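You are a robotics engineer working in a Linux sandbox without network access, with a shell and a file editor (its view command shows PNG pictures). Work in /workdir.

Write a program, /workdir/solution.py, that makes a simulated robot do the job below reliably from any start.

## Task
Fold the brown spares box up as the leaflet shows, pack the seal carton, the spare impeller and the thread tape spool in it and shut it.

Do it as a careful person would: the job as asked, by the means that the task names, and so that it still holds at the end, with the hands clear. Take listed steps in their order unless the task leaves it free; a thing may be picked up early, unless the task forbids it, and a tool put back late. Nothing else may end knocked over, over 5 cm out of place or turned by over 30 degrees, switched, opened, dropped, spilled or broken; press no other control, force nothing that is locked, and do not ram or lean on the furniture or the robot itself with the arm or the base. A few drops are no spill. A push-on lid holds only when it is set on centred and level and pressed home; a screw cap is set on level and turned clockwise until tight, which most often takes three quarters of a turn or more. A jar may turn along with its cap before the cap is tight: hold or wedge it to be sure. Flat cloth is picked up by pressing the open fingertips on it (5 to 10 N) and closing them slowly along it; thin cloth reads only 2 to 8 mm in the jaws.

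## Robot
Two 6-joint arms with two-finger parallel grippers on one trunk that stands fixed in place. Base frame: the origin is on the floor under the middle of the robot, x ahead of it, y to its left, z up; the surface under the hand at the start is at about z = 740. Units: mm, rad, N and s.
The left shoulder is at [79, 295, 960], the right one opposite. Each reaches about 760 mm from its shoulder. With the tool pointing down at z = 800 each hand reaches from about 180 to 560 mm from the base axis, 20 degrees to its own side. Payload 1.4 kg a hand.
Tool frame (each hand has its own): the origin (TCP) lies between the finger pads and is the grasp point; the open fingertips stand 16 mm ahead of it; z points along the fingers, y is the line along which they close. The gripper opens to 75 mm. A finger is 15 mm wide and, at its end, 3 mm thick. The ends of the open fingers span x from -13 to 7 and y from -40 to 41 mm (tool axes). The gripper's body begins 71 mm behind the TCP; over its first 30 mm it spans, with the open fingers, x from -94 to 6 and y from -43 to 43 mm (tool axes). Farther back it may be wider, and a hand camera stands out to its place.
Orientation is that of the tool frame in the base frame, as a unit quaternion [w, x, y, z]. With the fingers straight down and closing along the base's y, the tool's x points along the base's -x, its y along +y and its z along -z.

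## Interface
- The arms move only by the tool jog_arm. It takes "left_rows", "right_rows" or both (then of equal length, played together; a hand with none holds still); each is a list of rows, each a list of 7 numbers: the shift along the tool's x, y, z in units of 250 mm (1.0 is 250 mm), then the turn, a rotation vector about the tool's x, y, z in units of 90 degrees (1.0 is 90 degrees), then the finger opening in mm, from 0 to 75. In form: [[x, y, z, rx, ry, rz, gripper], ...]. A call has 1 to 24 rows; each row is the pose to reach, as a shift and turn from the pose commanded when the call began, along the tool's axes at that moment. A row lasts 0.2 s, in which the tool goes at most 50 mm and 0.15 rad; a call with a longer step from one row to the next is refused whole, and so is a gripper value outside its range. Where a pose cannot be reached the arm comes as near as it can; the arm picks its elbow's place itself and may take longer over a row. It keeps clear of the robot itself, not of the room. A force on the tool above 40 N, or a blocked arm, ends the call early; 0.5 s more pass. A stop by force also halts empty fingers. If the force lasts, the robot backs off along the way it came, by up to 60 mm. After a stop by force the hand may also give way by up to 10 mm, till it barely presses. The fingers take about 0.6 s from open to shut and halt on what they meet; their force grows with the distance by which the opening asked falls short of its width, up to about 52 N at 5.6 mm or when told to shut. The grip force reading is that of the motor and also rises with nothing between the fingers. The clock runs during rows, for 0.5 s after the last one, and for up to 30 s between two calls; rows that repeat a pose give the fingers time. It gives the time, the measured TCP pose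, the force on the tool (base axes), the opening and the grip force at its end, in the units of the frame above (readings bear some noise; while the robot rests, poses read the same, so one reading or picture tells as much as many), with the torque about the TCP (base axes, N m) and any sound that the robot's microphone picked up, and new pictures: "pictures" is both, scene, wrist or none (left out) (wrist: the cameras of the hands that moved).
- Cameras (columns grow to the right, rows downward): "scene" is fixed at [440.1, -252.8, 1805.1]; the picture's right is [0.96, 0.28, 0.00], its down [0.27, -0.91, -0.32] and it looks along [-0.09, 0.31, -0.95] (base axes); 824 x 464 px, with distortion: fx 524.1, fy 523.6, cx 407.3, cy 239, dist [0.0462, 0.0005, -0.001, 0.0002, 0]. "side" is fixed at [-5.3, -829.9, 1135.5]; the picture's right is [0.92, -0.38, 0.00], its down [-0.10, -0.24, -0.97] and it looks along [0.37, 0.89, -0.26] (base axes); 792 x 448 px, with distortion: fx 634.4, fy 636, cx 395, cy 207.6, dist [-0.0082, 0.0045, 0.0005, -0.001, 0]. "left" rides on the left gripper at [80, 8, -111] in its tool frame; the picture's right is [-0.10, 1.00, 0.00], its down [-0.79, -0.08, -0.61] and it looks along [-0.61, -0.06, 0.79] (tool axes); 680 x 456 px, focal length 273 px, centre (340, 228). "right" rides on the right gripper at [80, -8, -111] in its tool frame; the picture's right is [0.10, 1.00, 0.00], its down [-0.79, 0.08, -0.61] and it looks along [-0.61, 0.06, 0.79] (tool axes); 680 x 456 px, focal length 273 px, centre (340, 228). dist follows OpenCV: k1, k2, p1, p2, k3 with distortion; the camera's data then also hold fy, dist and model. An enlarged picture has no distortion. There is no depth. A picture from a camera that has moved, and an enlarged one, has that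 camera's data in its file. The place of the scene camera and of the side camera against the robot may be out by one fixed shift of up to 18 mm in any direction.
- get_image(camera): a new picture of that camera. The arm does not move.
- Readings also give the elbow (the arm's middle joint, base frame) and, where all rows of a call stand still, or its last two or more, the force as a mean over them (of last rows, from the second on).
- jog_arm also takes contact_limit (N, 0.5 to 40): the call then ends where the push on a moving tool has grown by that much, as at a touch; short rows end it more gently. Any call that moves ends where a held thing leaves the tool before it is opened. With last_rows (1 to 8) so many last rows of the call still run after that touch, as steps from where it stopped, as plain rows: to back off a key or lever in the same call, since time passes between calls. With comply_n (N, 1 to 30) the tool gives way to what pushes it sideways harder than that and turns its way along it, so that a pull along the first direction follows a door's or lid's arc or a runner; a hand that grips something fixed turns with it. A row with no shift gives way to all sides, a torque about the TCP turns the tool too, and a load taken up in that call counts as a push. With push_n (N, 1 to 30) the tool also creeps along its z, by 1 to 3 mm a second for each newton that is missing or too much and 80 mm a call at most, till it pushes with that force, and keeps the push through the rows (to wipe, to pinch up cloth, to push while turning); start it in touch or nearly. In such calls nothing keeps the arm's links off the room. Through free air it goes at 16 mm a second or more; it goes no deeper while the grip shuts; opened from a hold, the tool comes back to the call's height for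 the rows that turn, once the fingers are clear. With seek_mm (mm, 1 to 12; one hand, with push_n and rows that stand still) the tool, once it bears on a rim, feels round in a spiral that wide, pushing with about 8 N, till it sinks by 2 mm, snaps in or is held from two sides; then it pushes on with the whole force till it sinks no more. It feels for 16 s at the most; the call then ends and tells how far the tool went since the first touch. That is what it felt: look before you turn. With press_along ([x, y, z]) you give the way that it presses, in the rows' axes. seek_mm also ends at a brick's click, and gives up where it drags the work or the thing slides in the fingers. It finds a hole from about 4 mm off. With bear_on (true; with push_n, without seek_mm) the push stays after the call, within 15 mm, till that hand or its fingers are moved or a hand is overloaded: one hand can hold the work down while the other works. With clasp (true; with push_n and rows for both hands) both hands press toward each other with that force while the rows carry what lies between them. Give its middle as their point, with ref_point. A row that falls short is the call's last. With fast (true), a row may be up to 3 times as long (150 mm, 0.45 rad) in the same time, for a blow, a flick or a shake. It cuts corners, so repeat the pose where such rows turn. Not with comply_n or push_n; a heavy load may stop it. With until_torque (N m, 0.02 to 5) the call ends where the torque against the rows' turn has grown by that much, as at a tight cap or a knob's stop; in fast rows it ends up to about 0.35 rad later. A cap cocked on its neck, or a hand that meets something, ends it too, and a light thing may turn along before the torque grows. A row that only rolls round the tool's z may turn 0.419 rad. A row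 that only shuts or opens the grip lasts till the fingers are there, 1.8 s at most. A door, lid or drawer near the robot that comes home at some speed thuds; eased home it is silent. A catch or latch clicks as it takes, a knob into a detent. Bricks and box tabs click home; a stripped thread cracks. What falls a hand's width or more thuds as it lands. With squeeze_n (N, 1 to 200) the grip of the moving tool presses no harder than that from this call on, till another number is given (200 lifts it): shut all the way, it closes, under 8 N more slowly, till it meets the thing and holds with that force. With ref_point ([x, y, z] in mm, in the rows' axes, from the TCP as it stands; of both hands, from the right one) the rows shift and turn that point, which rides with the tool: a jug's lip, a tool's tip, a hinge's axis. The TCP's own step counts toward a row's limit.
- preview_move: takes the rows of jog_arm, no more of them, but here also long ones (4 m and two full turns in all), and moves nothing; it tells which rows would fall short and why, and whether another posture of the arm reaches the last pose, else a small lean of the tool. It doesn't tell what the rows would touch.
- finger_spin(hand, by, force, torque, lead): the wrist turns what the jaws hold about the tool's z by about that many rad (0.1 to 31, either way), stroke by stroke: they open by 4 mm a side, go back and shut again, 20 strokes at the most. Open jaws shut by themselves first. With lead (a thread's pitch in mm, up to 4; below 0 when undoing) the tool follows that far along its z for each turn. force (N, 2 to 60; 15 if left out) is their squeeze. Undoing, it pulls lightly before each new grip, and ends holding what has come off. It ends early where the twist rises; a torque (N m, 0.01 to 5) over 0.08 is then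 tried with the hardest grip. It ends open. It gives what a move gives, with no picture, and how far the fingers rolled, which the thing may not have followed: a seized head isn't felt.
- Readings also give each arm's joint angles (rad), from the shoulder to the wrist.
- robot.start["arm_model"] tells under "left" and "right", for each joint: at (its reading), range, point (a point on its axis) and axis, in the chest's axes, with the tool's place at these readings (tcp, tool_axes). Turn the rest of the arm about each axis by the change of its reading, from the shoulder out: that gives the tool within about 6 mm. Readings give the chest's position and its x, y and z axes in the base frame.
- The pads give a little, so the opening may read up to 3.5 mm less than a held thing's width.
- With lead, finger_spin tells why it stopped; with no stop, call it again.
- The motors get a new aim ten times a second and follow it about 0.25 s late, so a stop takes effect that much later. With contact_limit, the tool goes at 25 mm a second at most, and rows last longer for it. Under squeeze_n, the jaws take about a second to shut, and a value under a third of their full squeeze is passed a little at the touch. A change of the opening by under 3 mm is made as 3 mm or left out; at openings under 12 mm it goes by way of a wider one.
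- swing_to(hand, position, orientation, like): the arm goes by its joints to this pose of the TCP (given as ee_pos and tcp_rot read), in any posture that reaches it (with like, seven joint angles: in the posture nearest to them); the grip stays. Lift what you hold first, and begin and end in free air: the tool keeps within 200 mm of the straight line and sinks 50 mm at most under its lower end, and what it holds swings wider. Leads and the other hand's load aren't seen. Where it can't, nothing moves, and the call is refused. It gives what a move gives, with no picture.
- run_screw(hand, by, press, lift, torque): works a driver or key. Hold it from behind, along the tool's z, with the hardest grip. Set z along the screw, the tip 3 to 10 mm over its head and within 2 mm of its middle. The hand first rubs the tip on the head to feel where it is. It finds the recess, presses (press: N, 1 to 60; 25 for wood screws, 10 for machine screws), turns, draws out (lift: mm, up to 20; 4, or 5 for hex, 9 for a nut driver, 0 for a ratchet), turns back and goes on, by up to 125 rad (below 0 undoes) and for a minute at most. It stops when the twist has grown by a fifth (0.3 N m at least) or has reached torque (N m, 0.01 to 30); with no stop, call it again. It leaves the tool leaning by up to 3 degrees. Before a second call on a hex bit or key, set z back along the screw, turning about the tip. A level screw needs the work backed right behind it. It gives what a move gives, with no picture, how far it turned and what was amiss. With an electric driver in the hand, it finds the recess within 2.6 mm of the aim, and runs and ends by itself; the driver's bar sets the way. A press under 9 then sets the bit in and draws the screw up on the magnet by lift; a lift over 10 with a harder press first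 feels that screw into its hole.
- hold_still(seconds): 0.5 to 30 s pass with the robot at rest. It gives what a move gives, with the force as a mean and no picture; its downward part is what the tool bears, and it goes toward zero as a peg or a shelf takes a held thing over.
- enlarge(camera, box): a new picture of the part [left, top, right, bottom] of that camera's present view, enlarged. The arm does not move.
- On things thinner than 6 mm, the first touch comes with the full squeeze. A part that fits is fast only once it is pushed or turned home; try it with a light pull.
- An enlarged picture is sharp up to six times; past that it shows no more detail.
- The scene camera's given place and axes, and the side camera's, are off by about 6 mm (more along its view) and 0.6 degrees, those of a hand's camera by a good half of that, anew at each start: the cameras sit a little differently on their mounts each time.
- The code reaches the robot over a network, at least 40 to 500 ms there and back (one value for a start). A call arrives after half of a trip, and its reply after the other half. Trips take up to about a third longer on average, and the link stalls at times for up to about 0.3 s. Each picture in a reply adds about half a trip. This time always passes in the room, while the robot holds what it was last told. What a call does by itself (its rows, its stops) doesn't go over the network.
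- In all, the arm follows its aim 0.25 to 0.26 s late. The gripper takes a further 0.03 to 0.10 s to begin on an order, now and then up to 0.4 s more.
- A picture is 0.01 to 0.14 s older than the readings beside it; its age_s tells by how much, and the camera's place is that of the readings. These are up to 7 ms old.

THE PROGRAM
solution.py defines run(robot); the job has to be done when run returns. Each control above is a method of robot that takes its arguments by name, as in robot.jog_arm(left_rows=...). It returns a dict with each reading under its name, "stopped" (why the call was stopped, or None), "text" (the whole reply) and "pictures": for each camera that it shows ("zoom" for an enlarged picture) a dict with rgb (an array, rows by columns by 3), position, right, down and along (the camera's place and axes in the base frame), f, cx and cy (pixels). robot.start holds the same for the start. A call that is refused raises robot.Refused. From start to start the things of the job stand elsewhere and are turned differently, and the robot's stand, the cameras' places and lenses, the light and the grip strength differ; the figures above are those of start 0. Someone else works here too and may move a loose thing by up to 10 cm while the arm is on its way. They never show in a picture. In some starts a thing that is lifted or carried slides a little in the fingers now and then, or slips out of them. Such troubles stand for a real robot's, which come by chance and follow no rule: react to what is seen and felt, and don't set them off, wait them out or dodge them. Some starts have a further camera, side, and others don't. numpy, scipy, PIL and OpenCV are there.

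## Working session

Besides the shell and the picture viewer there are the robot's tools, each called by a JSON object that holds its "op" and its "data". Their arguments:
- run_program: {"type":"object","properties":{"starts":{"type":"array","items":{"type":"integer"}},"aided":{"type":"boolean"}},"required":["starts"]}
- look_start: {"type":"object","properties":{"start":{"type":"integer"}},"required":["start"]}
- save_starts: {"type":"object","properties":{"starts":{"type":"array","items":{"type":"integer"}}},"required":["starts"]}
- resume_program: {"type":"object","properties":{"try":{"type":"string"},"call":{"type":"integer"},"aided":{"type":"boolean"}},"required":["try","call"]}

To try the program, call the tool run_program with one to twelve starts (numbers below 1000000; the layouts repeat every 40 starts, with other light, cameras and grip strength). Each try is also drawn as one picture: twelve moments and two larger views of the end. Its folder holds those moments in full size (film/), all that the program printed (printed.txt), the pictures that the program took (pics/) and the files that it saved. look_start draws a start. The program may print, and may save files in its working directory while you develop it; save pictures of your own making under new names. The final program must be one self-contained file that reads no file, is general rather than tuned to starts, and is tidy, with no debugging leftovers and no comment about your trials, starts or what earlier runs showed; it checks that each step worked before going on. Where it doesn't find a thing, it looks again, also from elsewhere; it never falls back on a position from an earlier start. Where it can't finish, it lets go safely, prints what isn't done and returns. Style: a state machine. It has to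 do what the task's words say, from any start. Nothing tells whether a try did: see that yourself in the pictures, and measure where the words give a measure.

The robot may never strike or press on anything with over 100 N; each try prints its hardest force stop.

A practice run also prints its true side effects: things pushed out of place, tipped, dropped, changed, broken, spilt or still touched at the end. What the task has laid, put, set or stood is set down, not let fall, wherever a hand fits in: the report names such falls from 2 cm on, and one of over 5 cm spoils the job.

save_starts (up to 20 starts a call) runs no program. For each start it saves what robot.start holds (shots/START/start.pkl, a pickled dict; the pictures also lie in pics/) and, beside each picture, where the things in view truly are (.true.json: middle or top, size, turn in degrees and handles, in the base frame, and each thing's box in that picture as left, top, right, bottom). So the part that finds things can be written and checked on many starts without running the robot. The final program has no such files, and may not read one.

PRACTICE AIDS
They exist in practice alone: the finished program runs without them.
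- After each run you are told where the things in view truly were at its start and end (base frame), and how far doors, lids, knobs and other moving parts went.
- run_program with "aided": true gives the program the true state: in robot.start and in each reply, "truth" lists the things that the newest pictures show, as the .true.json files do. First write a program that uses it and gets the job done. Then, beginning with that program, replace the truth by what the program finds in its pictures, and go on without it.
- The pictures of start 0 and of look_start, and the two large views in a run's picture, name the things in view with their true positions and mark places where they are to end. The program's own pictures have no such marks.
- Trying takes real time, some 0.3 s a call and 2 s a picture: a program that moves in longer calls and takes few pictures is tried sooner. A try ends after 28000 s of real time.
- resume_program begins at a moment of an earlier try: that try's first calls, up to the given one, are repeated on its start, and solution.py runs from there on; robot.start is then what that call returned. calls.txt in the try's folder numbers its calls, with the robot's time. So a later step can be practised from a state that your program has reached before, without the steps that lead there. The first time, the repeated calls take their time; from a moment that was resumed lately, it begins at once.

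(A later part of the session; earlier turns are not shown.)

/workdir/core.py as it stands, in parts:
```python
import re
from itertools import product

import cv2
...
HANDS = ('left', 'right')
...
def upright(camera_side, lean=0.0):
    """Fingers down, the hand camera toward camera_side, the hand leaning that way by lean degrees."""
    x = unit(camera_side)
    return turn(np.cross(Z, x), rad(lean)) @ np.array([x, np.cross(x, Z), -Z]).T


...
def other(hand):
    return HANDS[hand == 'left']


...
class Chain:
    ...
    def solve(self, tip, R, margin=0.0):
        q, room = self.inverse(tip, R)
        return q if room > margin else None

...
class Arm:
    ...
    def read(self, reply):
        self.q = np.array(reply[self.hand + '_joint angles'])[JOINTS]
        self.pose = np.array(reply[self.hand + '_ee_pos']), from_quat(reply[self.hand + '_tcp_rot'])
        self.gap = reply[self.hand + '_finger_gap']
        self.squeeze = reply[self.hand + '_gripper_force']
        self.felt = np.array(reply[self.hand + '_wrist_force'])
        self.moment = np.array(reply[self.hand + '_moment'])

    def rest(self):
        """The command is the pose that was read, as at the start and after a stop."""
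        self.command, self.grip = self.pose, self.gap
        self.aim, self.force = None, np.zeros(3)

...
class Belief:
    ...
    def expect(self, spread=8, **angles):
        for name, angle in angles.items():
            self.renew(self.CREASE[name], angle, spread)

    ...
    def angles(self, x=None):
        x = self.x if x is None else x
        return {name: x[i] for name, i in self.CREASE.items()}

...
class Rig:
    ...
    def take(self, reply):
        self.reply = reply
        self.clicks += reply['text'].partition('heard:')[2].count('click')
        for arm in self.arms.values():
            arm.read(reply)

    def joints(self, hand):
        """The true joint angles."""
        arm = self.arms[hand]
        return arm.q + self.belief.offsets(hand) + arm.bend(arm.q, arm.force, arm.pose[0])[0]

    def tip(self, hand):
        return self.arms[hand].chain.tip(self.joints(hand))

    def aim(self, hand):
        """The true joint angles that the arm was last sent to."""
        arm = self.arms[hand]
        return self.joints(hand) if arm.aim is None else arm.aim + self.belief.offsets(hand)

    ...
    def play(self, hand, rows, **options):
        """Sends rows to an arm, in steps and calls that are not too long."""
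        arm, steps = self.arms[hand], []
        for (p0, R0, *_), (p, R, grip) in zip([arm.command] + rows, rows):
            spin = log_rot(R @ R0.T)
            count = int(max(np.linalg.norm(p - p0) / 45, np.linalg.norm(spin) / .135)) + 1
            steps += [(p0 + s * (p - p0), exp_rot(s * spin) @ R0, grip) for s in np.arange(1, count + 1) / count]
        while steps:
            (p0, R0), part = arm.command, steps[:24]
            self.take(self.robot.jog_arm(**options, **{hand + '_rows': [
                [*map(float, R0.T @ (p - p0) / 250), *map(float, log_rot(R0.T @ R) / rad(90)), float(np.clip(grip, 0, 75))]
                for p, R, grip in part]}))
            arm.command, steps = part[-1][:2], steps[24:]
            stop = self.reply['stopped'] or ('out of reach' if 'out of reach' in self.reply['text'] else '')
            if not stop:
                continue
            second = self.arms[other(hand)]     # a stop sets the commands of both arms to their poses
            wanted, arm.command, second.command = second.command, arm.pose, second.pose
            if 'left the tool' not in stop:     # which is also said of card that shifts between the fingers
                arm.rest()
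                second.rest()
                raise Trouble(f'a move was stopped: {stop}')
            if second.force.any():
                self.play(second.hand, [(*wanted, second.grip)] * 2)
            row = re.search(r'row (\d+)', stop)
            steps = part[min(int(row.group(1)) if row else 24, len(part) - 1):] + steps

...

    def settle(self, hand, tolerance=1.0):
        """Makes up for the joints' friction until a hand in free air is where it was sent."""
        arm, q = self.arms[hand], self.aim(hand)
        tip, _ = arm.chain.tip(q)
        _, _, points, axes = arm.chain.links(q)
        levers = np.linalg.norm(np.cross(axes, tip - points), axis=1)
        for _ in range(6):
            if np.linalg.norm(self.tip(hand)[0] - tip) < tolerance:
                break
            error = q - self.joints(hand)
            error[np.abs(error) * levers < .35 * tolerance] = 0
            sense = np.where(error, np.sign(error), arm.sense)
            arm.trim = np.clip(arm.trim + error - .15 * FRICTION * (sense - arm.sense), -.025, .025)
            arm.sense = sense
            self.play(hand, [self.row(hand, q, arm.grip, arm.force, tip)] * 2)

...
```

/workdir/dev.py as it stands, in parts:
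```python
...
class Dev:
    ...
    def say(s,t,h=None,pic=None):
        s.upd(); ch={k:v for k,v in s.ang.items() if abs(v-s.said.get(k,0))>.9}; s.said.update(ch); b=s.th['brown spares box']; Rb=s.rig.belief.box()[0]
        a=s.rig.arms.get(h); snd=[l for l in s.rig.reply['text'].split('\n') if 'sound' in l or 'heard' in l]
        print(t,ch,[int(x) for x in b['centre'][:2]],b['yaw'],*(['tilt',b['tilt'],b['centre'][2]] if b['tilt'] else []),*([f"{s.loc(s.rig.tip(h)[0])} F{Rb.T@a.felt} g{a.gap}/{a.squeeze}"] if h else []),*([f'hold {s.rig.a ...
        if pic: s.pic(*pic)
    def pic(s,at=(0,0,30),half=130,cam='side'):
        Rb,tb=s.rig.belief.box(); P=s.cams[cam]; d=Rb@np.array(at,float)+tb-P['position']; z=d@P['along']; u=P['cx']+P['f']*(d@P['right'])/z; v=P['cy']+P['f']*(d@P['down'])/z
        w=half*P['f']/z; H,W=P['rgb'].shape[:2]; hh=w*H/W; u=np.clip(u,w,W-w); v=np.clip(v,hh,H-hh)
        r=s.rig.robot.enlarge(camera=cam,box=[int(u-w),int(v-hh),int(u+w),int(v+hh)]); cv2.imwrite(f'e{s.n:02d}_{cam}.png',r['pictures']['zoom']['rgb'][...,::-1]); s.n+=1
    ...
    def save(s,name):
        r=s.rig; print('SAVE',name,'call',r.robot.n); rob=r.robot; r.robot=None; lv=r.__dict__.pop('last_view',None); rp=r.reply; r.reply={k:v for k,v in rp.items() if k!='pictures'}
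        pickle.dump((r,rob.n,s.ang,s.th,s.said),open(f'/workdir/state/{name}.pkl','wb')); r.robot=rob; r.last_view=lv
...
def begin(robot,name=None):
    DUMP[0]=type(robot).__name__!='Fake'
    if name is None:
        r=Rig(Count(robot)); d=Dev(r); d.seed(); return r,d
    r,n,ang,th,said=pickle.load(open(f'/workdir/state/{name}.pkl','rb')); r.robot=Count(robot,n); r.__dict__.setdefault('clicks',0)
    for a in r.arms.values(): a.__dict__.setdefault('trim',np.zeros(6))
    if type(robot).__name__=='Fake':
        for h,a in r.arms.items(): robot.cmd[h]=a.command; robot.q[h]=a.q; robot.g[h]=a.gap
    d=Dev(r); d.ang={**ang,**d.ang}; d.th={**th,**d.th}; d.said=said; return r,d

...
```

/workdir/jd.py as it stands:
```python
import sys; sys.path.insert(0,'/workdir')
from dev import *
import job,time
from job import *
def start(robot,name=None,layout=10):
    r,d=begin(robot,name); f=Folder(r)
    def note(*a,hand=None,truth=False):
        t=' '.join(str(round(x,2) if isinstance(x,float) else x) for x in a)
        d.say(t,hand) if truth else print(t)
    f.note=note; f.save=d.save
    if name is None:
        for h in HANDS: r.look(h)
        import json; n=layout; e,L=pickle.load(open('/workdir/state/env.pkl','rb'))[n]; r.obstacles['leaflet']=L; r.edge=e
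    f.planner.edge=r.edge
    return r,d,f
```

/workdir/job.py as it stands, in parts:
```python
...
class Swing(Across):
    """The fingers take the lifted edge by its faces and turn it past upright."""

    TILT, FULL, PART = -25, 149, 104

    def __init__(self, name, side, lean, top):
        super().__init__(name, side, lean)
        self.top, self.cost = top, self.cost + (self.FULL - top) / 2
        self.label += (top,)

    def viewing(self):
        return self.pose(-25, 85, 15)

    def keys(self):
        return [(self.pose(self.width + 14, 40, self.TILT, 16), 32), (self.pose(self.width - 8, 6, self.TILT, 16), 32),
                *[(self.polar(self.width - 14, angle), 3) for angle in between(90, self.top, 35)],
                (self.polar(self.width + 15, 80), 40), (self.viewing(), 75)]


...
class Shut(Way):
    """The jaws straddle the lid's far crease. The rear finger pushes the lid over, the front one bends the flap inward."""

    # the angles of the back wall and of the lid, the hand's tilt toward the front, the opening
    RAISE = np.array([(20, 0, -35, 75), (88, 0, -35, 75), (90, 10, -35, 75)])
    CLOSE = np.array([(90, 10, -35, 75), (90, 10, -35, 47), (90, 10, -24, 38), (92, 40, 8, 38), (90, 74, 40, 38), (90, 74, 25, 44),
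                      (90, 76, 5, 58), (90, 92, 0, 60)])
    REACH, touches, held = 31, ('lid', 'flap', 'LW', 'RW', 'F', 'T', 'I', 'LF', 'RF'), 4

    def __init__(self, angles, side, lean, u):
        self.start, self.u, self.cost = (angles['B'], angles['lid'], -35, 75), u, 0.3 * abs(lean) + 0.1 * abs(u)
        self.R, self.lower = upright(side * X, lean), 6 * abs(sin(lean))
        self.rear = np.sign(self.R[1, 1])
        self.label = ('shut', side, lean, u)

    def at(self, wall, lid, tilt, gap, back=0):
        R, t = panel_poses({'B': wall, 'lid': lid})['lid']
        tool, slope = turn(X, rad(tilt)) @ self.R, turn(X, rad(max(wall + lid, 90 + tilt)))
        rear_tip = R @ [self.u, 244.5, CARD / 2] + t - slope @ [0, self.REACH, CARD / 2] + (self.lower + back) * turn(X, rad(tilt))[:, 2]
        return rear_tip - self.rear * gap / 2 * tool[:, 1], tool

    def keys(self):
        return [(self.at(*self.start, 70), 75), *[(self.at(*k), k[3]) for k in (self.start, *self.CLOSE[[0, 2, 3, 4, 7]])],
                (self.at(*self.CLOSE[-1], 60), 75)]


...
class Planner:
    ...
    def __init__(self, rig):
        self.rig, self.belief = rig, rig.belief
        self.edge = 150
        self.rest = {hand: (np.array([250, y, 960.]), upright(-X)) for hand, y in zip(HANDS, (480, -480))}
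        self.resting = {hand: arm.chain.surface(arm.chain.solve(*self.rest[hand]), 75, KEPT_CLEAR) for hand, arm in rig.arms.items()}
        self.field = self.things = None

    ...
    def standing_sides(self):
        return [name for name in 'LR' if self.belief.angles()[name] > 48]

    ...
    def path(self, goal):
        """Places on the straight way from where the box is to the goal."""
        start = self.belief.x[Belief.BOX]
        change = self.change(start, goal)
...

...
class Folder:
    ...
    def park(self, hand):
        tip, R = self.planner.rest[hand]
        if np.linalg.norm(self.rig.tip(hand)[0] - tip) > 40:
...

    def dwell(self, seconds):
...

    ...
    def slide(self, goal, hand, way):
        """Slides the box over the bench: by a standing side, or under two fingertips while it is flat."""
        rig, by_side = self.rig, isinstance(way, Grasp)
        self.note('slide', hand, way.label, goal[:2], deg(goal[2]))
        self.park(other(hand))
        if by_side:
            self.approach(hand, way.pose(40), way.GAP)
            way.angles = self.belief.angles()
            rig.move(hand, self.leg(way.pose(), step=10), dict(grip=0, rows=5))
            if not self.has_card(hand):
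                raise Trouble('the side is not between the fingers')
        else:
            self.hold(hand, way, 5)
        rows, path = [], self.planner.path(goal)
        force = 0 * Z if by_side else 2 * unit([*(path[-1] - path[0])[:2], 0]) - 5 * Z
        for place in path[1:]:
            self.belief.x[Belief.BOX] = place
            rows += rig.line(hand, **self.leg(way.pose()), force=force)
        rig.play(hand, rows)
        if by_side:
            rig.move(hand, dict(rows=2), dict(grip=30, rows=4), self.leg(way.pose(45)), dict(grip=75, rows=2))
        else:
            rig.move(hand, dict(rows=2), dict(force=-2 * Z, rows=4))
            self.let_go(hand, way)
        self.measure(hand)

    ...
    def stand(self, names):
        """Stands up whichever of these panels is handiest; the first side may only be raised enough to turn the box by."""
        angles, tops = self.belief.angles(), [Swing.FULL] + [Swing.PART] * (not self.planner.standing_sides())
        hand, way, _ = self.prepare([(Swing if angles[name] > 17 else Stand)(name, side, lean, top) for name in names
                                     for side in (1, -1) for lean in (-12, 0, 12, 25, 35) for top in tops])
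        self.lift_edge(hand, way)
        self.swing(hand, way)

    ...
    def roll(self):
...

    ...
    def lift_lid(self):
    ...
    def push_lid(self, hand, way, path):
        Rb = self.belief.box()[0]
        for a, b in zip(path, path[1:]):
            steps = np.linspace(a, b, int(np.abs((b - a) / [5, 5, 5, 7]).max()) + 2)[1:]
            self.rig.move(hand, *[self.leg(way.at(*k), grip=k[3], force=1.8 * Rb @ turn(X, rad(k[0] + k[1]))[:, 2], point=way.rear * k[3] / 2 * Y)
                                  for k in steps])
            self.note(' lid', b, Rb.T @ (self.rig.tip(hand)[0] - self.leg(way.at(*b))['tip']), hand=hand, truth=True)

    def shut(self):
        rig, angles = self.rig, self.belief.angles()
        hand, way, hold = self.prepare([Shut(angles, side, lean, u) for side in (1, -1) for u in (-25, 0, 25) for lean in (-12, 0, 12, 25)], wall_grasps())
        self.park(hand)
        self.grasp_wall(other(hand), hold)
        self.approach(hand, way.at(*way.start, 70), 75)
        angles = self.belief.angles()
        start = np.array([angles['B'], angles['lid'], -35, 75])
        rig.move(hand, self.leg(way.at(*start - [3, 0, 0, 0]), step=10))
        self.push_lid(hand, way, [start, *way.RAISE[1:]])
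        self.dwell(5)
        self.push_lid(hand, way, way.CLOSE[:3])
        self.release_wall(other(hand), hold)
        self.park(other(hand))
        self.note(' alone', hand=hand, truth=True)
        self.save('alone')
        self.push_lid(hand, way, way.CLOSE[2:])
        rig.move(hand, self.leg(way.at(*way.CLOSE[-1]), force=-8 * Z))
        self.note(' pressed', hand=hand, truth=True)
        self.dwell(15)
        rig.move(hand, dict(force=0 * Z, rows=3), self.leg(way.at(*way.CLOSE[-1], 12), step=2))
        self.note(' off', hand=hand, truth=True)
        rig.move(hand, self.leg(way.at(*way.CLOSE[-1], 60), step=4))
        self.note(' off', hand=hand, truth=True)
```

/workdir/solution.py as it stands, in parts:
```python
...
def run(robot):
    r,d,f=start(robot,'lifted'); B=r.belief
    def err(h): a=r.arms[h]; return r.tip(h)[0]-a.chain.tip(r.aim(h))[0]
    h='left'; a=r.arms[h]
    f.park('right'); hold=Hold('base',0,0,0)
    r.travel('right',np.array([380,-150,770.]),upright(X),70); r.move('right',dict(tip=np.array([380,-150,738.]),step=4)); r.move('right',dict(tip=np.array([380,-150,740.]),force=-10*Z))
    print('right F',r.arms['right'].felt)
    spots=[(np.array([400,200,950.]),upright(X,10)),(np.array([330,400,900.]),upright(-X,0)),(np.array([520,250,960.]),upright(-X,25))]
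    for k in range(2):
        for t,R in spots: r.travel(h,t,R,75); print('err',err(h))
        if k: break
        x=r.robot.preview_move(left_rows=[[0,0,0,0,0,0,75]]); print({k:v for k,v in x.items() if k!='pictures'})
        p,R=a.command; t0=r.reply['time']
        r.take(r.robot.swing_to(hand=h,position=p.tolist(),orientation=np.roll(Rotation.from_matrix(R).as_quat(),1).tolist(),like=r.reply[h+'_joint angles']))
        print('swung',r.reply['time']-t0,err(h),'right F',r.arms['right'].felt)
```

{"op": "resume_program", "data": {"try": "062_start10", "call": 649, "aided": true}}

```text
start 10: the program crashed; ended at 1321 s after 4 calls; force stops 0; side effects: none; picture: runs/064_start10/film.png
truly, at the start (base frame, mm): brown spares box middle [392.0, -16.0, 741.0], turned 45.0 degrees; seal carton middle [253.0, -260.0, 752.0], turned 23.0 degrees; brown spares box inside top [391.0, -15.0, 743.0], turned 45.0 degrees; spare impeller middle [469.0, -253.0, 751.0], turned -74.0 degrees; thread tape spool middle [620.0, -203.0, 749.0], turned -129.0 degrees; brown spares box left back ear middle [246.0, -31.0, 741.0], turned to 0.0 degrees (shut 90.0, open 0.0); brown spares box back wall middle [326.0, 50.0, 741.0], turned to -0.0 degrees (shut 90.0, open 0.0); brown spares box left front ear middle [377.0, -162.0, 741.0], turned to -0.0 degrees (shut 90.0, open 0.0); brown spares box left lid wing middle [188.0, 43.0, 741.0], turned to 0.0 degrees (shut 90.0, open 0.0); brown spares box lid middle [263.0, 113.0, 741.0], turned to -0.0 degrees (shut 90.0, open 0.0); brown spares box left side middle [311.0, -97.0, 741.0], turned to -0.0 degrees (shut 90.0, open 0.0); brown spares box lid flap middle [203.0, 173.0, 741.0], turned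 to 0.0 degrees (shut 90.0, open 0.0); brown spares box right back ear middle [407.0, 130.0, 741.0], turned to 0.0 degrees (shut 90.0, open 0.0); brown spares box right lid wing middle [333.0, 188.0, 741.0], turned to 0.0 degrees (shut 90.0, open 0.0); brown spares box front wall middle [459.0, -83.0, 741.0], turned to -0.0 degrees (shut 90.0, open 0.0); brown spares box wall top middle [481.0, -105.0, 741.0], turned to -0.0 degrees (shut 90.0, open 0.0)
truly, at the end (base frame, mm): brown spares box middle [374.0, 119.0, 741.0], turned 21.0 degrees; seal carton middle [253.0, -260.0, 752.0], turned 23.0 degrees; brown spares box inside top [374.0, 121.0, 743.0], turned 21.0 degrees; spare impeller middle [469.0, -253.0, 751.0], turned -74.0 degrees; thread tape spool middle [620.0, -203.0, 749.0], turned -129.0 degrees; brown spares box right lid wing middle [391.0, 308.0, 805.0], turned to 89.2 degrees (shut 90.0, open 0.0); brown spares box lid flap middle [295.0, 328.0, 829.0], turned to 91.3 degrees (shut 90.0, open 0.0); brown spares box lid middle [312.0, 283.0, 785.0], turned to -0.2 degrees (shut 90.0, open 0.0); brown spares box right back ear middle [405.0, 200.0, 769.0], turned to 87.7 degrees (shut 90.0, open 0.0); brown spares box back wall middle [341.0, 206.0, 752.0], turned to 22.0 degrees (shut 90.0, open 0.0); brown spares box left lid wing middle [237.0, 249.0, 805.0], turned to 88.6 degrees (shut 90.0, open 0.0); brown spares box right side middle [455.0, 150.0, 769.0], turned to 90.4 degrees (shut 90.0, open 0.0); brown spares box left back ear middle [297.0, 160.0, 770.0], turned to 86.6 degrees (shut 90.0, open 0.0); brown spares box right front ear middle [450.0, 80.0, 769.0], turned to 89.6 degrees (shut 90.0, open 0.0); brown spares box wall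 top middle [397.0, 60.0, 797.0], turned to 81.3 degrees (shut 90.0, open 0.0); brown spares box left side middle [293.0, 88.0, 769.0], turned to 88.9 degrees (shut 90.0, open 0.0)
truly, parts that move: brown spares box left back ear turns from 90 (shut) to 0 (open) degrees: 0 at the start, 0 to 86.6 on the way, 86.6 at the end; brown spares box back wall turns from 90 (shut) to 0 (open) degrees: -0 at the start, -0 to 22 on the way, 22 at the end; brown spares box left front ear turns from 90 (shut) to 0 (open) degrees: -0 at the start, -0 to 89.6 on the way, 89.6 at the end; brown spares box left lid wing turns from 90 (shut) to 0 (open) degrees: 0 at the start, 0 to 88.6 on the way, 88.6 at the end; brown spares box lid turns from 90 (shut) to 0 (open) degrees: -0 at the start, -0.2 to -0 on the way, -0.2 at the end; brown spares box left side turns from 90 (shut) to 0 (open) degrees: -0 at the start, -0 to 88.9 on the way, 88.9 at the end; brown spares box lid flap turns from 90 (shut) to 0 (open) degrees: 0 at the start, 0 to 91.3 on the way, 91.3 at the end; brown spares box right back ear turns from 90 (shut) to 0 (open) degrees: 0 at the start, 0 to 87.7 on the way, 87.7 at the end
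Traceback (most recent call last):
  File "solution.py", line 8, in run
    r.travel('right',np.array([380,-150,770.]),upright(X),70); r.move('right',dict(tip=np.array([380,-150,738.]),step=4)); r.move('right',dict(tip=np.array([380,-150,740.]),force=-10*Z))
    ~~~~~~~~^^^^^^^^^^^^^^^^^^^^^^^^^^^^^^^^^^^^^^^^^^^^^^^^^
  File "/workdir/core.py", line 724, in travel
    raise Trouble(f'the {hand} hand cannot reach {tip.round()}')
core.Trouble: the right hand cannot reach [ 380. -150.  770.]
```

```bash
cd /workdir && sed -i 's/upright(X),70/upright(-X),70/' solution.py && sed -i 's/upright(X,10)/upright(-Y,10)/; s/upright(-X,25)/upright(-X,15)/' solution.py && python dry.py 10 v 2>&1 | cut -c1-300 | tail -3
```

```text
calls 20 ['right F [0.  0.  0.4]', 'err [ 0.3 -0.2  5.4]', 'err [-0.1  0.2  0.7]', 'err [-0.5 -1.  -2.8]', "{'stopped': None, 'text': 'time: 0.0\\nleft_ee_pos: [273.5, 16.7, 954.0]\\nleft_tcp_rot: [0.006, 0.002, 1.0, -0.001]\\nleft_wrist_force: [-0.6, -0.9, 0.1]\\nleft_moment: [-0.02, 0.0, 0.01]\\nl
```

{"op": "resume_program", "data": {"try": "062_start10", "call": 649, "aided": true}}

```text
start 10: the program ran to its end; ended at 1378 s after 20 calls; force stops 0; side effects: none; picture: runs/065_start10/film.png
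truly, at the start (base frame, mm): brown spares box middle [392.0, -16.0, 741.0], turned 45.0 degrees; seal carton middle [253.0, -260.0, 752.0], turned 23.0 degrees; brown spares box inside top [391.0, -15.0, 743.0], turned 45.0 degrees; spare impeller middle [469.0, -253.0, 751.0], turned -74.0 degrees; thread tape spool middle [620.0, -203.0, 749.0], turned -129.0 degrees; brown spares box left back ear middle [246.0, -31.0, 741.0], turned to 0.0 degrees (shut 90.0, open 0.0); brown spares box back wall middle [326.0, 50.0, 741.0], turned to -0.0 degrees (shut 90.0, open 0.0); brown spares box left front ear middle [377.0, -162.0, 741.0], turned to -0.0 degrees (shut 90.0, open 0.0); brown spares box left lid wing middle [188.0, 43.0, 741.0], turned to 0.0 degrees (shut 90.0, open 0.0); brown spares box lid middle [263.0, 113.0, 741.0], turned to -0.0 degrees (shut 90.0, open 0.0); brown spares box left side middle [311.0, -97.0, 741.0], turned to -0.0 degrees (shut 90.0, open 0.0); brown spares box lid flap middle [203.0, 173.0, 741.0], turned to 0.0 degrees (shut 90.0, open 0.0); brown spares box right back ear middle [407.0, 130.0, 741.0], turned to 0.0 degrees (shut 90.0, open 0.0); brown spares box right lid wing middle [333.0, 188.0, 741.0], turned to 0.0 degrees (shut 90.0, open 0.0); brown spares box front wall middle [459.0, -83.0, 741.0], turned to -0.0 degrees (shut 90.0, open 0.0); brown spares box wall top middle [481.0, -105.0, 741.0], turned to -0.0 degrees (shut 90.0, open 0.0)
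truly, at the end (base frame, mm): brown spares box middle [374.0, 119.0, 741.0], turned 21.0 degrees; seal carton middle [253.0, -260.0, 752.0], turned 23.0 degrees; brown spares box inside top [374.0, 121.0, 743.0], turned 21.0 degrees; spare impeller middle [469.0, -253.0, 751.0], turned -74.0 degrees; thread tape spool middle [620.0, -203.0, 749.0], turned -129.0 degrees; brown spares box front wall middle [398.0, 57.0, 769.0], turned to 89.6 degrees (shut 90.0, open 0.0); brown spares box inner wall middle [395.0, 63.0, 770.0], turned to 97.9 degrees (shut 90.0, open 0.0); brown spares box wall top middle [397.0, 60.0, 797.0], turned to 81.3 degrees (shut 90.0, open 0.0); brown spares box right lid wing middle [391.0, 308.0, 805.0], turned to 89.2 degrees (shut 90.0, open 0.0); brown spares box right front ear middle [450.0, 80.0, 769.0], turned to 89.6 degrees (shut 90.0, open 0.0); brown spares box right side middle [455.0, 150.0, 769.0], turned to 90.4 degrees (shut 90.0, open 0.0); brown spares box right back ear middle [405.0, 200.0, 769.0], turned to 87.7 degrees (shut 90.0, open 0.0); brown spares box left side middle [293.0, 88.0, 769.0], turned to 88.9 degrees (shut 90.0, open 0.0); leaflet middle [688.0, 129.0, 873.0], turned -73.0 degrees; brown spares box lid flap middle [295.0, 328.0, 829.0], turned to 91.3 degrees (shut 90.0, open 0.0); brown spares box lid middle [312.0, 283.0, 785.0], turned to -0.2 degrees (shut 90.0, open 0.0)
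truly, parts that move: brown spares box left back ear turns from 90 (shut) to 0 (open) degrees: 0 at the start, 0 to 86.6 on the way, 86.6 at the end; brown spares box back wall turns from 90 (shut) to 0 (open) degrees: -0 at the start, -0 to 22 on the way, 22 at the end; brown spares box left front ear turns from 90 (shut) to 0 (open) degrees: -0 at the start, -0 to 89.6 on the way, 89.6 at the end; brown spares box left lid wing turns from 90 (shut) to 0 (open) degrees: 0 at the start, 0 to 88.6 on the way, 88.6 at the end; brown spares box lid turns from 90 (shut) to 0 (open) degrees: -0 at the start, -0.2 to -0 on the way, -0.2 at the end; brown spares box left side turns from 90 (shut) to 0 (open) degrees: -0 at the start, -0 to 88.9 on the way, 88.9 at the end; brown spares box lid flap turns from 90 (shut) to 0 (open) degrees: 0 at the start, 0 to 91.3 on the way, 91.3 at the end; brown spares box right back ear turns from 90 (shut) to 0 (open) degrees: 0 at the start, 0 to 87.7 on the way, 87.7 at the end
0.0, -203.0, 749.0], 'size': [54.0, 54.0, 18.0], 'yaw': -129.0, 'tilt': 0, 'foot_top_z': [740.0, 758.0]}, {'name': 'brown spares box left front ear', 'centre': [343.0, 40.0, 770.0], 'handles': [[364.0, 47.0, 759.0]], 'moves': 'turns', 'axis': [-0.02, -0.01, 1.0], 'pivot': [315.0, 29.0, 770.0], 'now': 89.6, 'shut_open': [90.0, 0.0]}, {'name': 'brown spares box front wall', 'centre': [398.0, 57.0, 769.0], 'moves': 'turns', 'axis': [-0.93, -0.36, 0.0], 'pivot': [398.0, 57.0, 742.0], 'now': 89.6, 'shut_open': [90.0, 0.0]}, {'name': 'brown spares box wall top', 'centre': [397.0, 60.0, 797.0], 'moves': 'turns', 'axis': [-0.93, -0.36, 0.0], 'pivot': [398.0, 57.0, 797.0], 'now': 81.3, 'shut_open': [90.0, 0.0]}, {'name': 'brown spares box inner wall', 'centre': [395.0,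 63.0, 770.0], 'handles': [[395.0, 64.0, 751.0]], 'moves': 'turns', 'axis': [-0.93, -0.36, 0.0], 'pivot': [396.0, 63.0, 798.0], 'now': 97.9, 'shut_open': [90.0, 0.0]}, {'name': 'brown spares box right lid wing', 'centre': [391.0, 308.0, 805.0], 'handles': [[389.0, 313.0, 827.0]], 'moves': 'turns', 'axis': [0.33, -0.87, -0.37], 'pivot': [389.0, 312.0, 785.0], 'now': 89.2, 'shut_open': [90.0, 0.0]}, {'name': 'brown spares box right front ear', 'centre': [450.0, 80.0, 769.0], 'handles': [[429.0, 72.0, 764.0]], 'moves': 'turns', 'axis': [0.01, 0.0, -1.0], 'pivot': [477.0, 91.0, 770.0], 'now': 89.6, 'shut_open': [90.0, 0.0]}, {'name': 'brown spares box right side', 'centre': [455.0, 150.0, 769.0], 'moves': 'turns', 'axis': [0.36, -0.93, 0.0], 'pivot': [455.0, 150.0, 741.0], 'now': 90.4, 'shut_open': [90.0, 0.0]}, {'name': 'brown spares box right back ear', 'centre': [405.0, 200.0, 769.0], 'handles': [[383.0, 193.0, 764.0]], 'moves': 'turns', 'axis': [-0.01, 0.0, 1.0], 'pivot': [432.0, 209.0, 770.0], 'now': 87.7, 'shut_open': [90.0, 0.0]}, {'name': 'brown spares box left side', 'centre': [293.0, 88.0, 769.0], 'moves': 'turns', 'axis': [-0.36, 0.93, 0.0], 'pivot': [293.0, 89.0, 741.0], 'now': 88.9, 'shut_open': [90.0, 0.0]}, {'name': 'leaflet', 'centre': [688.0, 129.0, 873.0], 'size': [420.0, 193.0, 265.0], 'yaw': -73.0, 'tilt': 0, 'foot_top_z': [740.0, 1005.0]}, {'name': 'brown spares box lid flap', 'centre': [295.0, 328.0, 829.0], 'handles': [[297.0, 322.0, 844.0]], 'moves': 'turns', 'axis': [0.93, 0.36, 0.0], 'pivot': [292.0, 336.0, 808.0], 'now': 91.3, 'shut_open': [90.0, 0.0]}]}
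swung 0.900000000000091 [-0.2 -0.4  4.6] right F [1.2 0.  7.7]
err [ 0.1  0.5 -0.3]
err [ 0.2  0.5 -0.8]
err [-0.2 -0.  -0.2]
```

```bash
cd /workdir && cut -c1-260 runs/065_start10/printed.txt
```

```text
right F [ 2.   1.7 10.1]
err [1.3 0.4 8.9]
err [0.3 0.6 2.1]
err [-0.4  0.7  9.2]
  # 663 every row is in reach
{'stopped': None, 'text': 'every row is in reach', 'every row is in reach': '', 'truth': [{'name': 'brown spares box', 'centre': [374.0, 119.0, 741.0], 'size': [173.0, 133.0, 3.0], 'yaw': 21.0, 'tilt': 0, 'foot_top_z': [740.0, 743.0]}, {'name': 'seal carton', 
swung 0.900000000000091 [-0.2 -0.4  4.6] right F [1.2 0.  7.7]
err [ 0.1  0.5 -0.3]
err [ 0.2  0.5 -0.8]
err [-0.2 -0.  -0.2]
```

```bash
cd /workdir && python - <<'E'
s=open('core.py').read()
s=s.replace("""        \"\"\"The command is the pose that was read, as at the start and after a stop.\"\"\"
        self.command, self.grip = self.pose, self.gap
""","""        \"\"\"The command is about the pose that was read, as at the start and after a stop.\"\"\"
        self.command, self.exact, self.grip = self.pose, False, self.gap
""")
s=s.replace("""            wanted, arm.command, second.command = second.command, arm.pose, second.pose
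""","""            wanted, arm.command, second.command = second.command, arm.pose, second.pose
            arm.exact = second.exact = False
""")
s=s.replace("""    def settle(self, hand""","""    def make_exact(self, hand):
        \"\"\"Rows count from the last command, which a stop leaves in doubt; a swing on the spot sets it anew.\"\"\"
        arm = self.arms[hand]
        place, R = arm.command
        with suppress(self.robot.Refused):
            self.take(self.robot.swing_to(hand=hand, position=place.tolist(), like=self.reply[hand + '_joint angles'],
                                          orientation=np.roll(Rotation.from_matrix(R).as_quat(), 1).tolist()))
            arm.exact = not self.reply['stopped']

    def settle(self, hand""")
s=s.replace("""        arm = self.arms[hand]
        start, goal = self.aim(hand), arm.chain.solve(tip, R)
""","""        arm = self.arms[hand]
        if not arm.exact:
            self.make_exact(hand)
        start, goal = self.aim(hand), arm.chain.solve(tip, R)
""")
s=s.replace("import re\n","import re\nfrom contextlib import suppress\n")
open('core.py','w').write(s)
s=open('dev.py').read()
s=s.replace("a.__dict__.setdefault('trim',np.zeros(6))","a.__dict__.setdefault('trim',np.zeros(6)); a.__dict__.setdefault('exact',False)")
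open('dev.py','w').write(s)
s=open('job.py').read()
s=s.replace("""        self.park(other(hand))
        self.note(' alone'""","""        self.park(other(hand))
        self.note(' alone'""")
s=s.replace("zip(HANDS, (480, -480))","zip(HANDS, (480, -480))")
open('job.py','w').write(s)
E
cat > solution.py <<'E'
import sys; sys.path.insert(0,'/workdir')
from jd import *
def run(robot):
    r,d,f=start(robot,'lifted'); B=r.belief; B.expect(1,flap=91)
    f.planner.rest['right']=(np.array([430,-480,960.]),upright(-X))
    note=f.note
    def n2(*a,**k):
        note(*a,**k)
        if a[0] in(' lid',' alone',' pressed',' off'): d.pic((0,10,100),170)
    f.note=n2
    f.shut(); d.pic((0,0,50),150,'scene'); f.dwell(10); d.say('end')
E
time python dry.py 10 v
```

```text
calls 3 ["slide left ('L', 1, 0) [420. 120.] 360.32", '']Traceback (most recent call last):
  File "/workdir/dry.py", line 26, in <module>
    with contextlib.redirect_stdout(f): runpy.run_path('/workdir/solution.py')['run'](F)
                                        ~~~~~~~~~~~~~~~~~~~~~~~~~~~~~~~~~~~~~~~~~~~~~^^^
  File "/workdir/solution.py", line 11, in run
    f.shut(); d.pic((0,0,50),150,'scene'); f.dwell(10); d.say('end')
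    ~~~~~~^^
  File "/workdir/job.py", line 759, in shut
    hand, way, hold = self.prepare([Shut(angles, side, lean, u) for side in (1, -1) for u in (-25, 0, 25) for lean in (-12, 0, 12, 25)], wall_grasps())
                      ~~~~~~~~~~~~^^^^^^^^^^^^^^^^^^^^^^^^^^^^^^^^^^^^^^^^^^^^^^^^^^^^^^^^^^^^^^^^^^^^^^^^^^^^^^^^^^^^^^^^^^^^^^^^^^^^^^^^^^^^^^^^^^^^^
  File "/workdir/job.py", line 507, in prepare
    self.slide(*planner.carrier(route))
    ~~~~~~~~~~^^^^^^^^^^^^^^^^^^^^^^^^^
  File "/workdir/job.py", line 514, in slide
    self.park(other(hand))
    ~~~~~~~~~^^^^^^^^^^^^^
  File "/workdir/job.py", line 483, in park
    self.rig.travel(hand, tip, R, 75)
    ~~~~~~~~~~~~~~~^^^^^^^^^^^^^^^^^^
  File "/workdir/core.py", line 737, in travel
    raise Trouble(f'the {hand} hand cannot reach {tip.round()}')
core.Trouble: the right hand cannot reach [ 430. -480.  960.]

real	0m1.629s
user	0m1.457s
sys	0m0.343s
```

{"op": "resume_program", "data": {"try": "062_start10", "call": 649, "aided": true}}

```text
start 10: the program crashed; ended at 1314 s after 3 calls; force stops 0; side effects: none; picture: runs/066_start10/film.png
truly, at the start (base frame, mm): brown spares box middle [392.0, -16.0, 741.0], turned 45.0 degrees; seal carton middle [253.0, -260.0, 752.0], turned 23.0 degrees; brown spares box inside top [391.0, -15.0, 743.0], turned 45.0 degrees; spare impeller middle [469.0, -253.0, 751.0], turned -74.0 degrees; thread tape spool middle [620.0, -203.0, 749.0], turned -129.0 degrees; brown spares box left back ear middle [246.0, -31.0, 741.0], turned to 0.0 degrees (shut 90.0, open 0.0); brown spares box back wall middle [326.0, 50.0, 741.0], turned to -0.0 degrees (shut 90.0, open 0.0); brown spares box left front ear middle [377.0, -162.0, 741.0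], turned to -0.0 degrees (shut 90.0, open 0.0); brown spares box left lid wing middle [188.0, 43.0, 741.0], turned to 0.0 degrees (shut 90.0, open 0.0); brown spares box lid middle [263.0, 113.0, 741.0], turned to -0.0 degrees (shut 90.0, open 0.0); brown spares box left side middle [311.0, -97.0, 741.0], turned to -0.0 degrees (shut 90.0, open 0.0); brown spares box lid flap middle [203.0, 173.0, 741.0], turned to 0.0 degrees (shut 90.0, open 0.0); brown spares box right back ear middle [407.0, 130.0, 741.0], turned to 0.0 degrees (shut 90.0, open 0.0); brown spares box right lid wing middle [333.0, 188.0, 741.0], turned to 0.0 degrees (shut 90.0, open 0.0); brown spares box front wall middle [459.0, -83.0, 741.0], turned to -0.0 degrees (shut 90.0, open 0.0); brown spares box wall top middle [481.0, -105.0, 741.0], turned to -0.0 degrees (shut 90.0, open 0.0)
truly, at the end (base frame, mm): brown spares box middle [374.0, 119.0, 741.0], turned 21.0 degrees; seal carton middle [253.0, -260.0, 752.0], turned 23.0 degrees; brown spares box inside top [374.0, 121.0, 743.0], turned 21.0 degrees; spare impeller middle [469.0, -253.0, 751.0], turned -74.0 degrees; thread tape spool middle [620.0, -203.0, 749.0], turned -129.0 degrees; brown spares box left front ear middle [343.0, 40.0, 770.0], turned to 89.6 degrees (shut 90.0, open 0.0); brown spares box wall top middle [397.0, 60.0, 797.0], turned to 81.3 degrees (shut 90.0, open 0.0); brown spares box inner wall middle [395.0, 63.0, 770.0], turned to 97.9 degrees (shut 90.0, open 0.0); brown spares box front wall middle [398.0, 57.0, 769.0], turned to 89.6 degrees (shut 90.0, open 0.0); brown spares box left side middle [293.0, 88.0, 769.0], turned to 88.9 degrees (shut 90.0, open 0.0); brown spares box right lid wing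 middle [391.0, 308.0, 805.0], turned to 89.2 degrees (shut 90.0, open 0.0); brown spares box lid flap middle [295.0, 328.0, 829.0], turned to 91.3 degrees (shut 90.0, open 0.0); brown spares box right front ear middle [450.0, 80.0, 769.0], turned to 89.6 degrees (shut 90.0, open 0.0); brown spares box lid middle [312.0, 283.0, 785.0], turned to -0.2 degrees (shut 90.0, open 0.0); brown spares box left back ear middle [297.0, 160.0, 770.0], turned to 86.6 degrees (shut 90.0, open 0.0); brown spares box right back ear middle [405.0, 200.0, 769.0], turned to 87.7 degrees (shut 90.0, open 0.0)
truly, parts that move: brown spares box left back ear turns from 90 (shut) to 0 (open) degrees: 0 at the start, 0 to 86.6 on the way, 86.6 at the end; brown spares box back wall turns from 90 (shut) to 0 (open) degrees: -0 at the start, -0 to -0 on the way, -0 at the end; brown spares box left front ear turns from 90 (shut) to 0 (open) degrees: -0 at the start, -0 to 89.6 on the way, 89.6 at the end; brown spares box left lid wing turns from 90 (shut) to 0 (open) degrees: 0 at the start, 0 to 0 on the way, 0 at the end; brown spares box lid turns from 90 (shut) to 0 (open) degrees: -0 at the start, -0.2 to -0 on the way, -0.2 at the end; brown spares box left side turns from 90 (shut) to 0 (open) degrees: -0 at the start, -0 to 88.9 on the way, 88.9 at the end; brown spares box lid flap turns from 90 (shut) to 0 (open) degrees: 0 at the start, 0 to 91.3 on the way, 91.3 at the end; brown spares box right back ear turns from 90 (shut) to 0 (open) degrees: 0 at the start, 0 to 87.7 on the way, 87.7 at the end
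slide left ('L', 1, 0) [420. 120.] 360.32
Traceback (most recent call last):
  File "solution.py", line 11, in run
    f.shut(); d.pic((0,0,50),150,'scene'); f.dwell(10); d.say('end')
    ~~~~~~^^
  File "/workdir/job.py", line 759, in shut
    hand, way, hold = self.prepare([Shut(angles, side, lean, u) for side in (1, -1) for u in (-25, 0, 25) for lean in (-12, 0, 12, 25)], wall_grasps())
                      ~~~~~~~~~~~~^^^^^^^^^^^^^^^^^^^^^^^^^^^^^^^^^^^^^^^^^^^^^^^^^^^^^^^^^^^^^^^^^^^^^^^^^^^^^^^^^^^^^^^^^^^^^^^^^^^^^^^^^^^^^^^^^^^^^
  File "/workdir/job.py", line 507, in prepare
    self.slide(*planner.carrier(route))
    ~~~~~~~~~~^^^^^^^^^^^^^^^^^^^^^^^^^
  File "/workdir/job.py", line 514, in slide
    self.park(other(hand))
    ~~~~~~~~~^^^^^^^^^^^^^
  File "/workdir/job.py", line 483, in park
    self.rig.travel(hand, tip, R, 75)
    ~~~~~~~~~~~~~~~^^^^^^^^^^^^^^^^^^
  File "/workdir/core.py", line 737, in travel
    raise Trouble(f'the {hand} hand cannot reach {tip.round()}')
core.Trouble: the right hand cannot reach [ 430. -480.  960.]
```

```bash
cd /workdir && sed -i 's/\[430,-480,960.\]/[400,-470,880.]/' solution.py && python dry.py 10 v 2>&1 | tail -2
```

```text
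calls 36 ["slide left ('L', 1, 0) [420. 120.] 360.32", "plan left ('shut', -1, 25, 25) ('wall', -45, -1, 36)", '']
```

{"op": "resume_program", "data": {"try": "062_start10", "call": 649, "aided": true}}

```text
start 10: the program ran to its end; ended at 1429 s after 84 calls; force stops 0; side effects: sp box lid is still touched; picture: runs/067_start10/film.png
truly, at the start (base frame, mm): brown spares box middle [392.0, -16.0, 741.0], turned 45.0 degrees; seal carton middle [253.0, -260.0, 752.0], turned 23.0 degrees; brown spares box inside top [391.0, -15.0, 743.0], turned 45.0 degrees; spare impeller middle [469.0, -253.0, 751.0], turned -74.0 degrees; thread tape spool middle [620.0, -203.0, 749.0], turned -129.0 degrees; brown spares box left back ear middle [246.0, -31.0, 741.0], turned to 0.0 degrees (shut 90.0, open 0.0); brown spares box back wall middle [326.0, 50.0, 741.0], turned to -0.0 degrees (shut 90.0, open 0.0); brown spares box left front ear middle [377.0, -162.0, 741.0], turned to -0.0 degrees (shut 90.0, open 0.0); brown spares box left lid wing middle [188.0, 43.0, 741.0], turned to 0.0 degrees (shut 90.0, open 0.0); brown spares box lid middle [263.0, 113.0, 741.0], turned to -0.0 degrees (shut 90.0, open 0.0); brown spares box left side middle [311.0, -97.0, 741.0], turned to -0.0 degrees (shut 90.0, open 0.0); brown spares box lid flap middle [203.0, 173.0, 741.0], turned to 0.0 degrees (shut 90.0, open 0.0); brown spares box right back ear middle [407.0, 130.0, 741.0], turned to 0.0 degrees (shut 90.0, open 0.0); brown spares box right lid wing middle [333.0, 188.0, 741.0], turned to 0.0 degrees (shut 90.0, open 0.0); brown spares box front wall middle [459.0, -83.0, 741.0], turned to -0.0 degrees (shut 90.0, open 0.0); brown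 spares box wall top middle [481.0, -105.0, 741.0], turned to -0.0 degrees (shut 90.0, open 0.0)
truly, at the end (base frame, mm): brown spares box middle [424.0, 109.0, 741.0], turned 1.0 degrees; seal carton middle [253.0, -260.0, 752.0], turned 23.0 degrees; brown spares box inside top [424.0, 111.0, 743.0], turned 1.0 degrees; spare impeller middle [469.0, -253.0, 751.0], turned -74.0 degrees; thread tape spool middle [620.0, -203.0, 749.0], turned -129.0 degrees; brown spares box lid flap middle [425.0, 67.0, 842.0], turned to 91.8 degrees (shut 90.0, open 0.0); brown spares box wall top middle [425.0, 46.0, 797.0], turned to 81.3 degrees (shut 90.0, open 0.0); brown spares box lid middle [423.0, 130.0, 829.0], turned to 63.8 degrees (shut 90.0, open 0.0); brown spares box inner wall middle [425.0, 50.0, 770.0], turned to 97.9 degrees (shut 90.0, open 0.0); brown spares box front wall middle [425.0, 43.0, 769.0], turned to 89.6 degrees (shut 90.0, open 0.0); brown spares box left lid wing middle [341.0, 115.0, 814.0], turned to 88.6 degrees (shut 90.0, open 0.0); brown spares box right lid wing middle [506.0, 118.0, 814.0], turned to 89.1 degrees (shut 90.0, open 0.0); brown spares box left side middle [337.0, 108.0, 769.0], turned to 89.6 degrees (shut 90.0, open 0.0); brown spares box right side middle [510.0, 111.0, 769.0], turned to 90.3 degrees (shut 90.0, open 0.0); brown spares box back wall middle [422.0, 179.0, 769.0], turned to 83.7 degrees (shut 90.0, open 0.0); brown spares box left back ear middle [365.0, 172.0, 769.0], turned to 89.2 degrees (shut 90.0, open 0.0)
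truly, parts that move: brown spares box left back ear turns from 90 (shut) to 0 (open) degrees: 0 at the start, 0 to 90 on the way, 89.2 at the end; brown spares box back wall turns from 90 (shut) to 0 (open) degrees: -0 at the start, -0 to 90.4 on the way, 83.7 at the end; brown spares box left front ear turns from 90 (shut) to 0 (open) degrees: -0 at the start, -0 to 89.9 on the way, 89.6 at the end; brown spares box left lid wing turns from 90 (shut) to 0 (open) degrees: 0 at the start, 0 to 88.6 on the way, 88.6 at the end; brown spares box lid turns from 90 (shut) to 0 (open) degrees: -0 at the start, -0.3 to 93 on the way, 63.8 at the end; brown spares box left side turns from 90 (shut) to 0 (open) degrees: -0 at the start, -0 to 89.6 on the way, 89.6 at the end; brown spares box lid flap turns from 90 (shut) to 0 (open) degrees: 0 at the start, 0 to 108.6 on the way, 91.8 at the end; brown spares box right back ear turns from 90 (shut) to 0 (open) degrees: 0 at the start, 0 to 90 on the way, 90 at the end
slide left ('L', 1, 0) [420. 120.] 360.32
 seen {} fit 0.99 {'B': 21.8} [426, 117] 1.0
plan left ('shut', -1, 25, 0) ('wall', -45, -1, 36)
 lid [ 88   0 -35  75] [-0.2 -2.7  2.9] {'LB': 89.1, 'B': 82.9, 'lid': 7.9} [426, 117] 1.0 tilt 1 742.0 [ -0.2  41.2 174.8] F[ 0.5  0.9 -0.6] g75.0/0.0 hold 5.7
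 lid [ 90  10 -35  75] [-0.7 -4.5  1.3] {'LB': 90.0, 'B': 90.4, 'lid': 10.7} [426, 117] 1.0 [ -0.7  18.3 172.2] F[-0.6  1.8  1.6] g75.0/0.1 hold 6.8
 lid [ 90  10 -35  47] [-0.6 -3.8  1.9] {} [426, 117] 1.0 [ -0.6  30.4 164.8] F[ 0.3 -0.5  1.8] g47.4/0.1 hold 6.6
 lid [ 90  10 -24  38] [-0.2 -5.7  2.7] {'lid': 11.6, 'flap': 100.2} [426, 117] 1.0 [ -0.2  30.  160.1] F[-2.3  1.6  0.9] g37.8/0.2 hold 6.8
 alone {'lid': 8.7, 'flap': 103.8, 'RB': 90.0} [426, 111] 1.0 [  0.7  29.7 160.9] F[-1.1  1.2  1.5] g37.6/1.1
SAVE alone call 696
 lid [92 40  8 38] [ 3.  -9.1  4.4] {'lid': 38.2, 'flap': 108.6} [428, 102] 1.0 [  3.  -24.  130.2] F[-1.5  1.1  1.5] g37.8/1.1
 lid [90 74 40 38] [ 0.9 -7.8 -2.5] {'lid': 76.1, 'flap': 106.6} [426, 111] 1.0 [  0.9 -45.4  70.6] F[-0.2 -0.8  2.1] g37.8/0.6
 lid [90 74 25 44] [-0.5 -3.3 -4.6] {'B': 89.4, 'flap': 98.1} [425, 111] 1.0 [ -0.5 -45.7  71.8] F[ 1.3 -2.2  0.3] g43.8/0.0
 lid [90 76  5 58] [-1.7 -0.8 -2.9] {} [425, 111] 1.0 [ -1.7 -52.2  77.4] F[ 2.5 -1.3  0.3] g58.0/0.0
 lid [90 92  0 60] [-1.3 -0.2 -0.7] {'B': 90.4, 'lid': 92.1, 'flap': 91.4} [425, 112] 1.0 [ -1.3 -55.6  56.7] F[ 0.4 -0.7  2.2] g61.0/0.0
 pressed {} [424, 113] 1.0 [ -2.1 -55.   56. ] F[-0.5 -0.7  6.6] g61.0/0.0
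 off {'B': 87.3, 'lid': 87.8} [424, 113] 1.0 [ -2.4 -54.   66.3] F[-1.2  1.1 -0.7] g61.2/0.2
 off {'B': 83.9, 'lid': 64.3} [424, 109] 1.0 [ -1.  -54.  114.2] F[-0.2  0.3  0.2] g61.2/0.1
end {} [424, 109] 1.0
```

```bash
cd /workdir
python - <<'E'
s=open('job.py').read()
s=s.replace("TILT, FULL, PART = -25, 149, 104","TILT, FULL, FLAP, PART = -25, 149, 124, 104")
s=s.replace("""        angles, tops = self.belief.angles(), [Swing.FULL] + [Swing.PART] * (not self.planner.standing_sides())
""","""        angles, tops = self.belief.angles(), [Swing.FULL] + [Swing.PART] * (not self.planner.standing_sides())
""")
s=s.replace("for lean in (-12, 0, 12, 25, 35) for top in tops])","for lean in (-12, 0, 12, 25, 35)\n                                     for top in ([Swing.FLAP] if name == 'flap' else tops)])")
s=s.replace("self.top, self.cost = top, self.cost + (self.FULL - top) / 2","self.top, self.cost = top, self.cost + 22 * (top == self.PART)")
s=s.replace("""    RAISE = np.array([(20, 0, -35, 75), (88, 0, -35, 75), (90, 10, -35, 75)])
    CLOSE = np.array([(90, 10, -35, 75), (90, 10, -35, 47), (90, 10, -24, 38), (92, 40, 8, 38), (90, 74, 40, 38), (90, 74, 25, 44),
                      (90, 76, 5, 58), (90, 92, 0, 60)])
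    REACH, touches, held = 31, ('lid', 'flap', 'LW', 'RW', 'F', 'T', 'I', 'LF', 'RF'), 4
""","""    RAISE = np.array([(20, 0, -35, 75), (88, 0, -35, 75), (90, 12, -40, 75)])
    CLOSE = np.array([(90, 12, -40, 75), (90, 12, -40, 56), (90, 12, -31, 46), (90, 12, -22, 37), (91, 40, 7, 37), (90, 74, 40, 37), (90, 74, 25, 44),
                      (90, 76, 5, 58), (90, 93, 0, 60)])
    REACH, touches, held = 31, ('lid', 'flap', 'LW', 'RW', 'F', 'T', 'I', 'LF', 'RF'), 4
""")
s=s.replace("self.CLOSE[[0, 2, 3, 4, 7]]","self.CLOSE[[0, 3, 4, 5, 8]]").replace("way.CLOSE[:3]","way.CLOSE[:4]").replace("way.CLOSE[2:]","way.CLOSE[3:]")
s=s.replace("force=1.8 * Rb @ turn","force=1.2 * Rb @ turn")
open('job.py','w').write(s)
E
cat > solution.py <<'E'
import sys; sys.path.insert(0,'/workdir')
from jd import *
def run(robot):
    r,d,f=start(robot,'rolled'); B=r.belief; B.expect(.5,F=89.6,T=81,I=98.4)
    a=r.arms['left']; a.command=a.pose; a.aim=None
    f.planner.rest['right']=(np.array([400,-470,880.]),upright(-X))
    for i in range(8):
        left=[n for n in('RW','LW','flap') if B.angles()[n]<(64 if n=='flap' else 78)]
        if not left: break
        f.stand(left)
    d.save('wings')
    f.lift_lid(); d.save('lifted')
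    note=f.note
    def n2(*a,**k):
        note(*a,**k)
        if a[0] in(' lid',' alone',' pressed',' off'): d.pic((0,10,100),170)
    f.note=n2
    f.shut(); d.pic((0,0,50),150,'scene'); f.dwell(10); d.say('end')
E
python dry.py 10 v 2>&1 | tail -2
```

```text
calls 164 ["plan left ('flap', -1, 0, 0, 124) None", "slide left ('L', 1, 0) [420.  40.] 25.88", "plan left ('RW', -1, 12, 0, 149) None", "slide right ('L', 1, 0) [520. -60.] 45.88", "plan left ('LW', 1, 0, 0, 149) None", "slide right ('L', -1, 0) [360. 120.] 385.88", "plan left ('RW', 1, 35) ('wall', -45, -1, 18)", "slide left ('L', 1, 0) [400. 160.] 375.88", "plan left ('shut', -1, 25, 0) ('wall', -45, -1, 36)", '']
```

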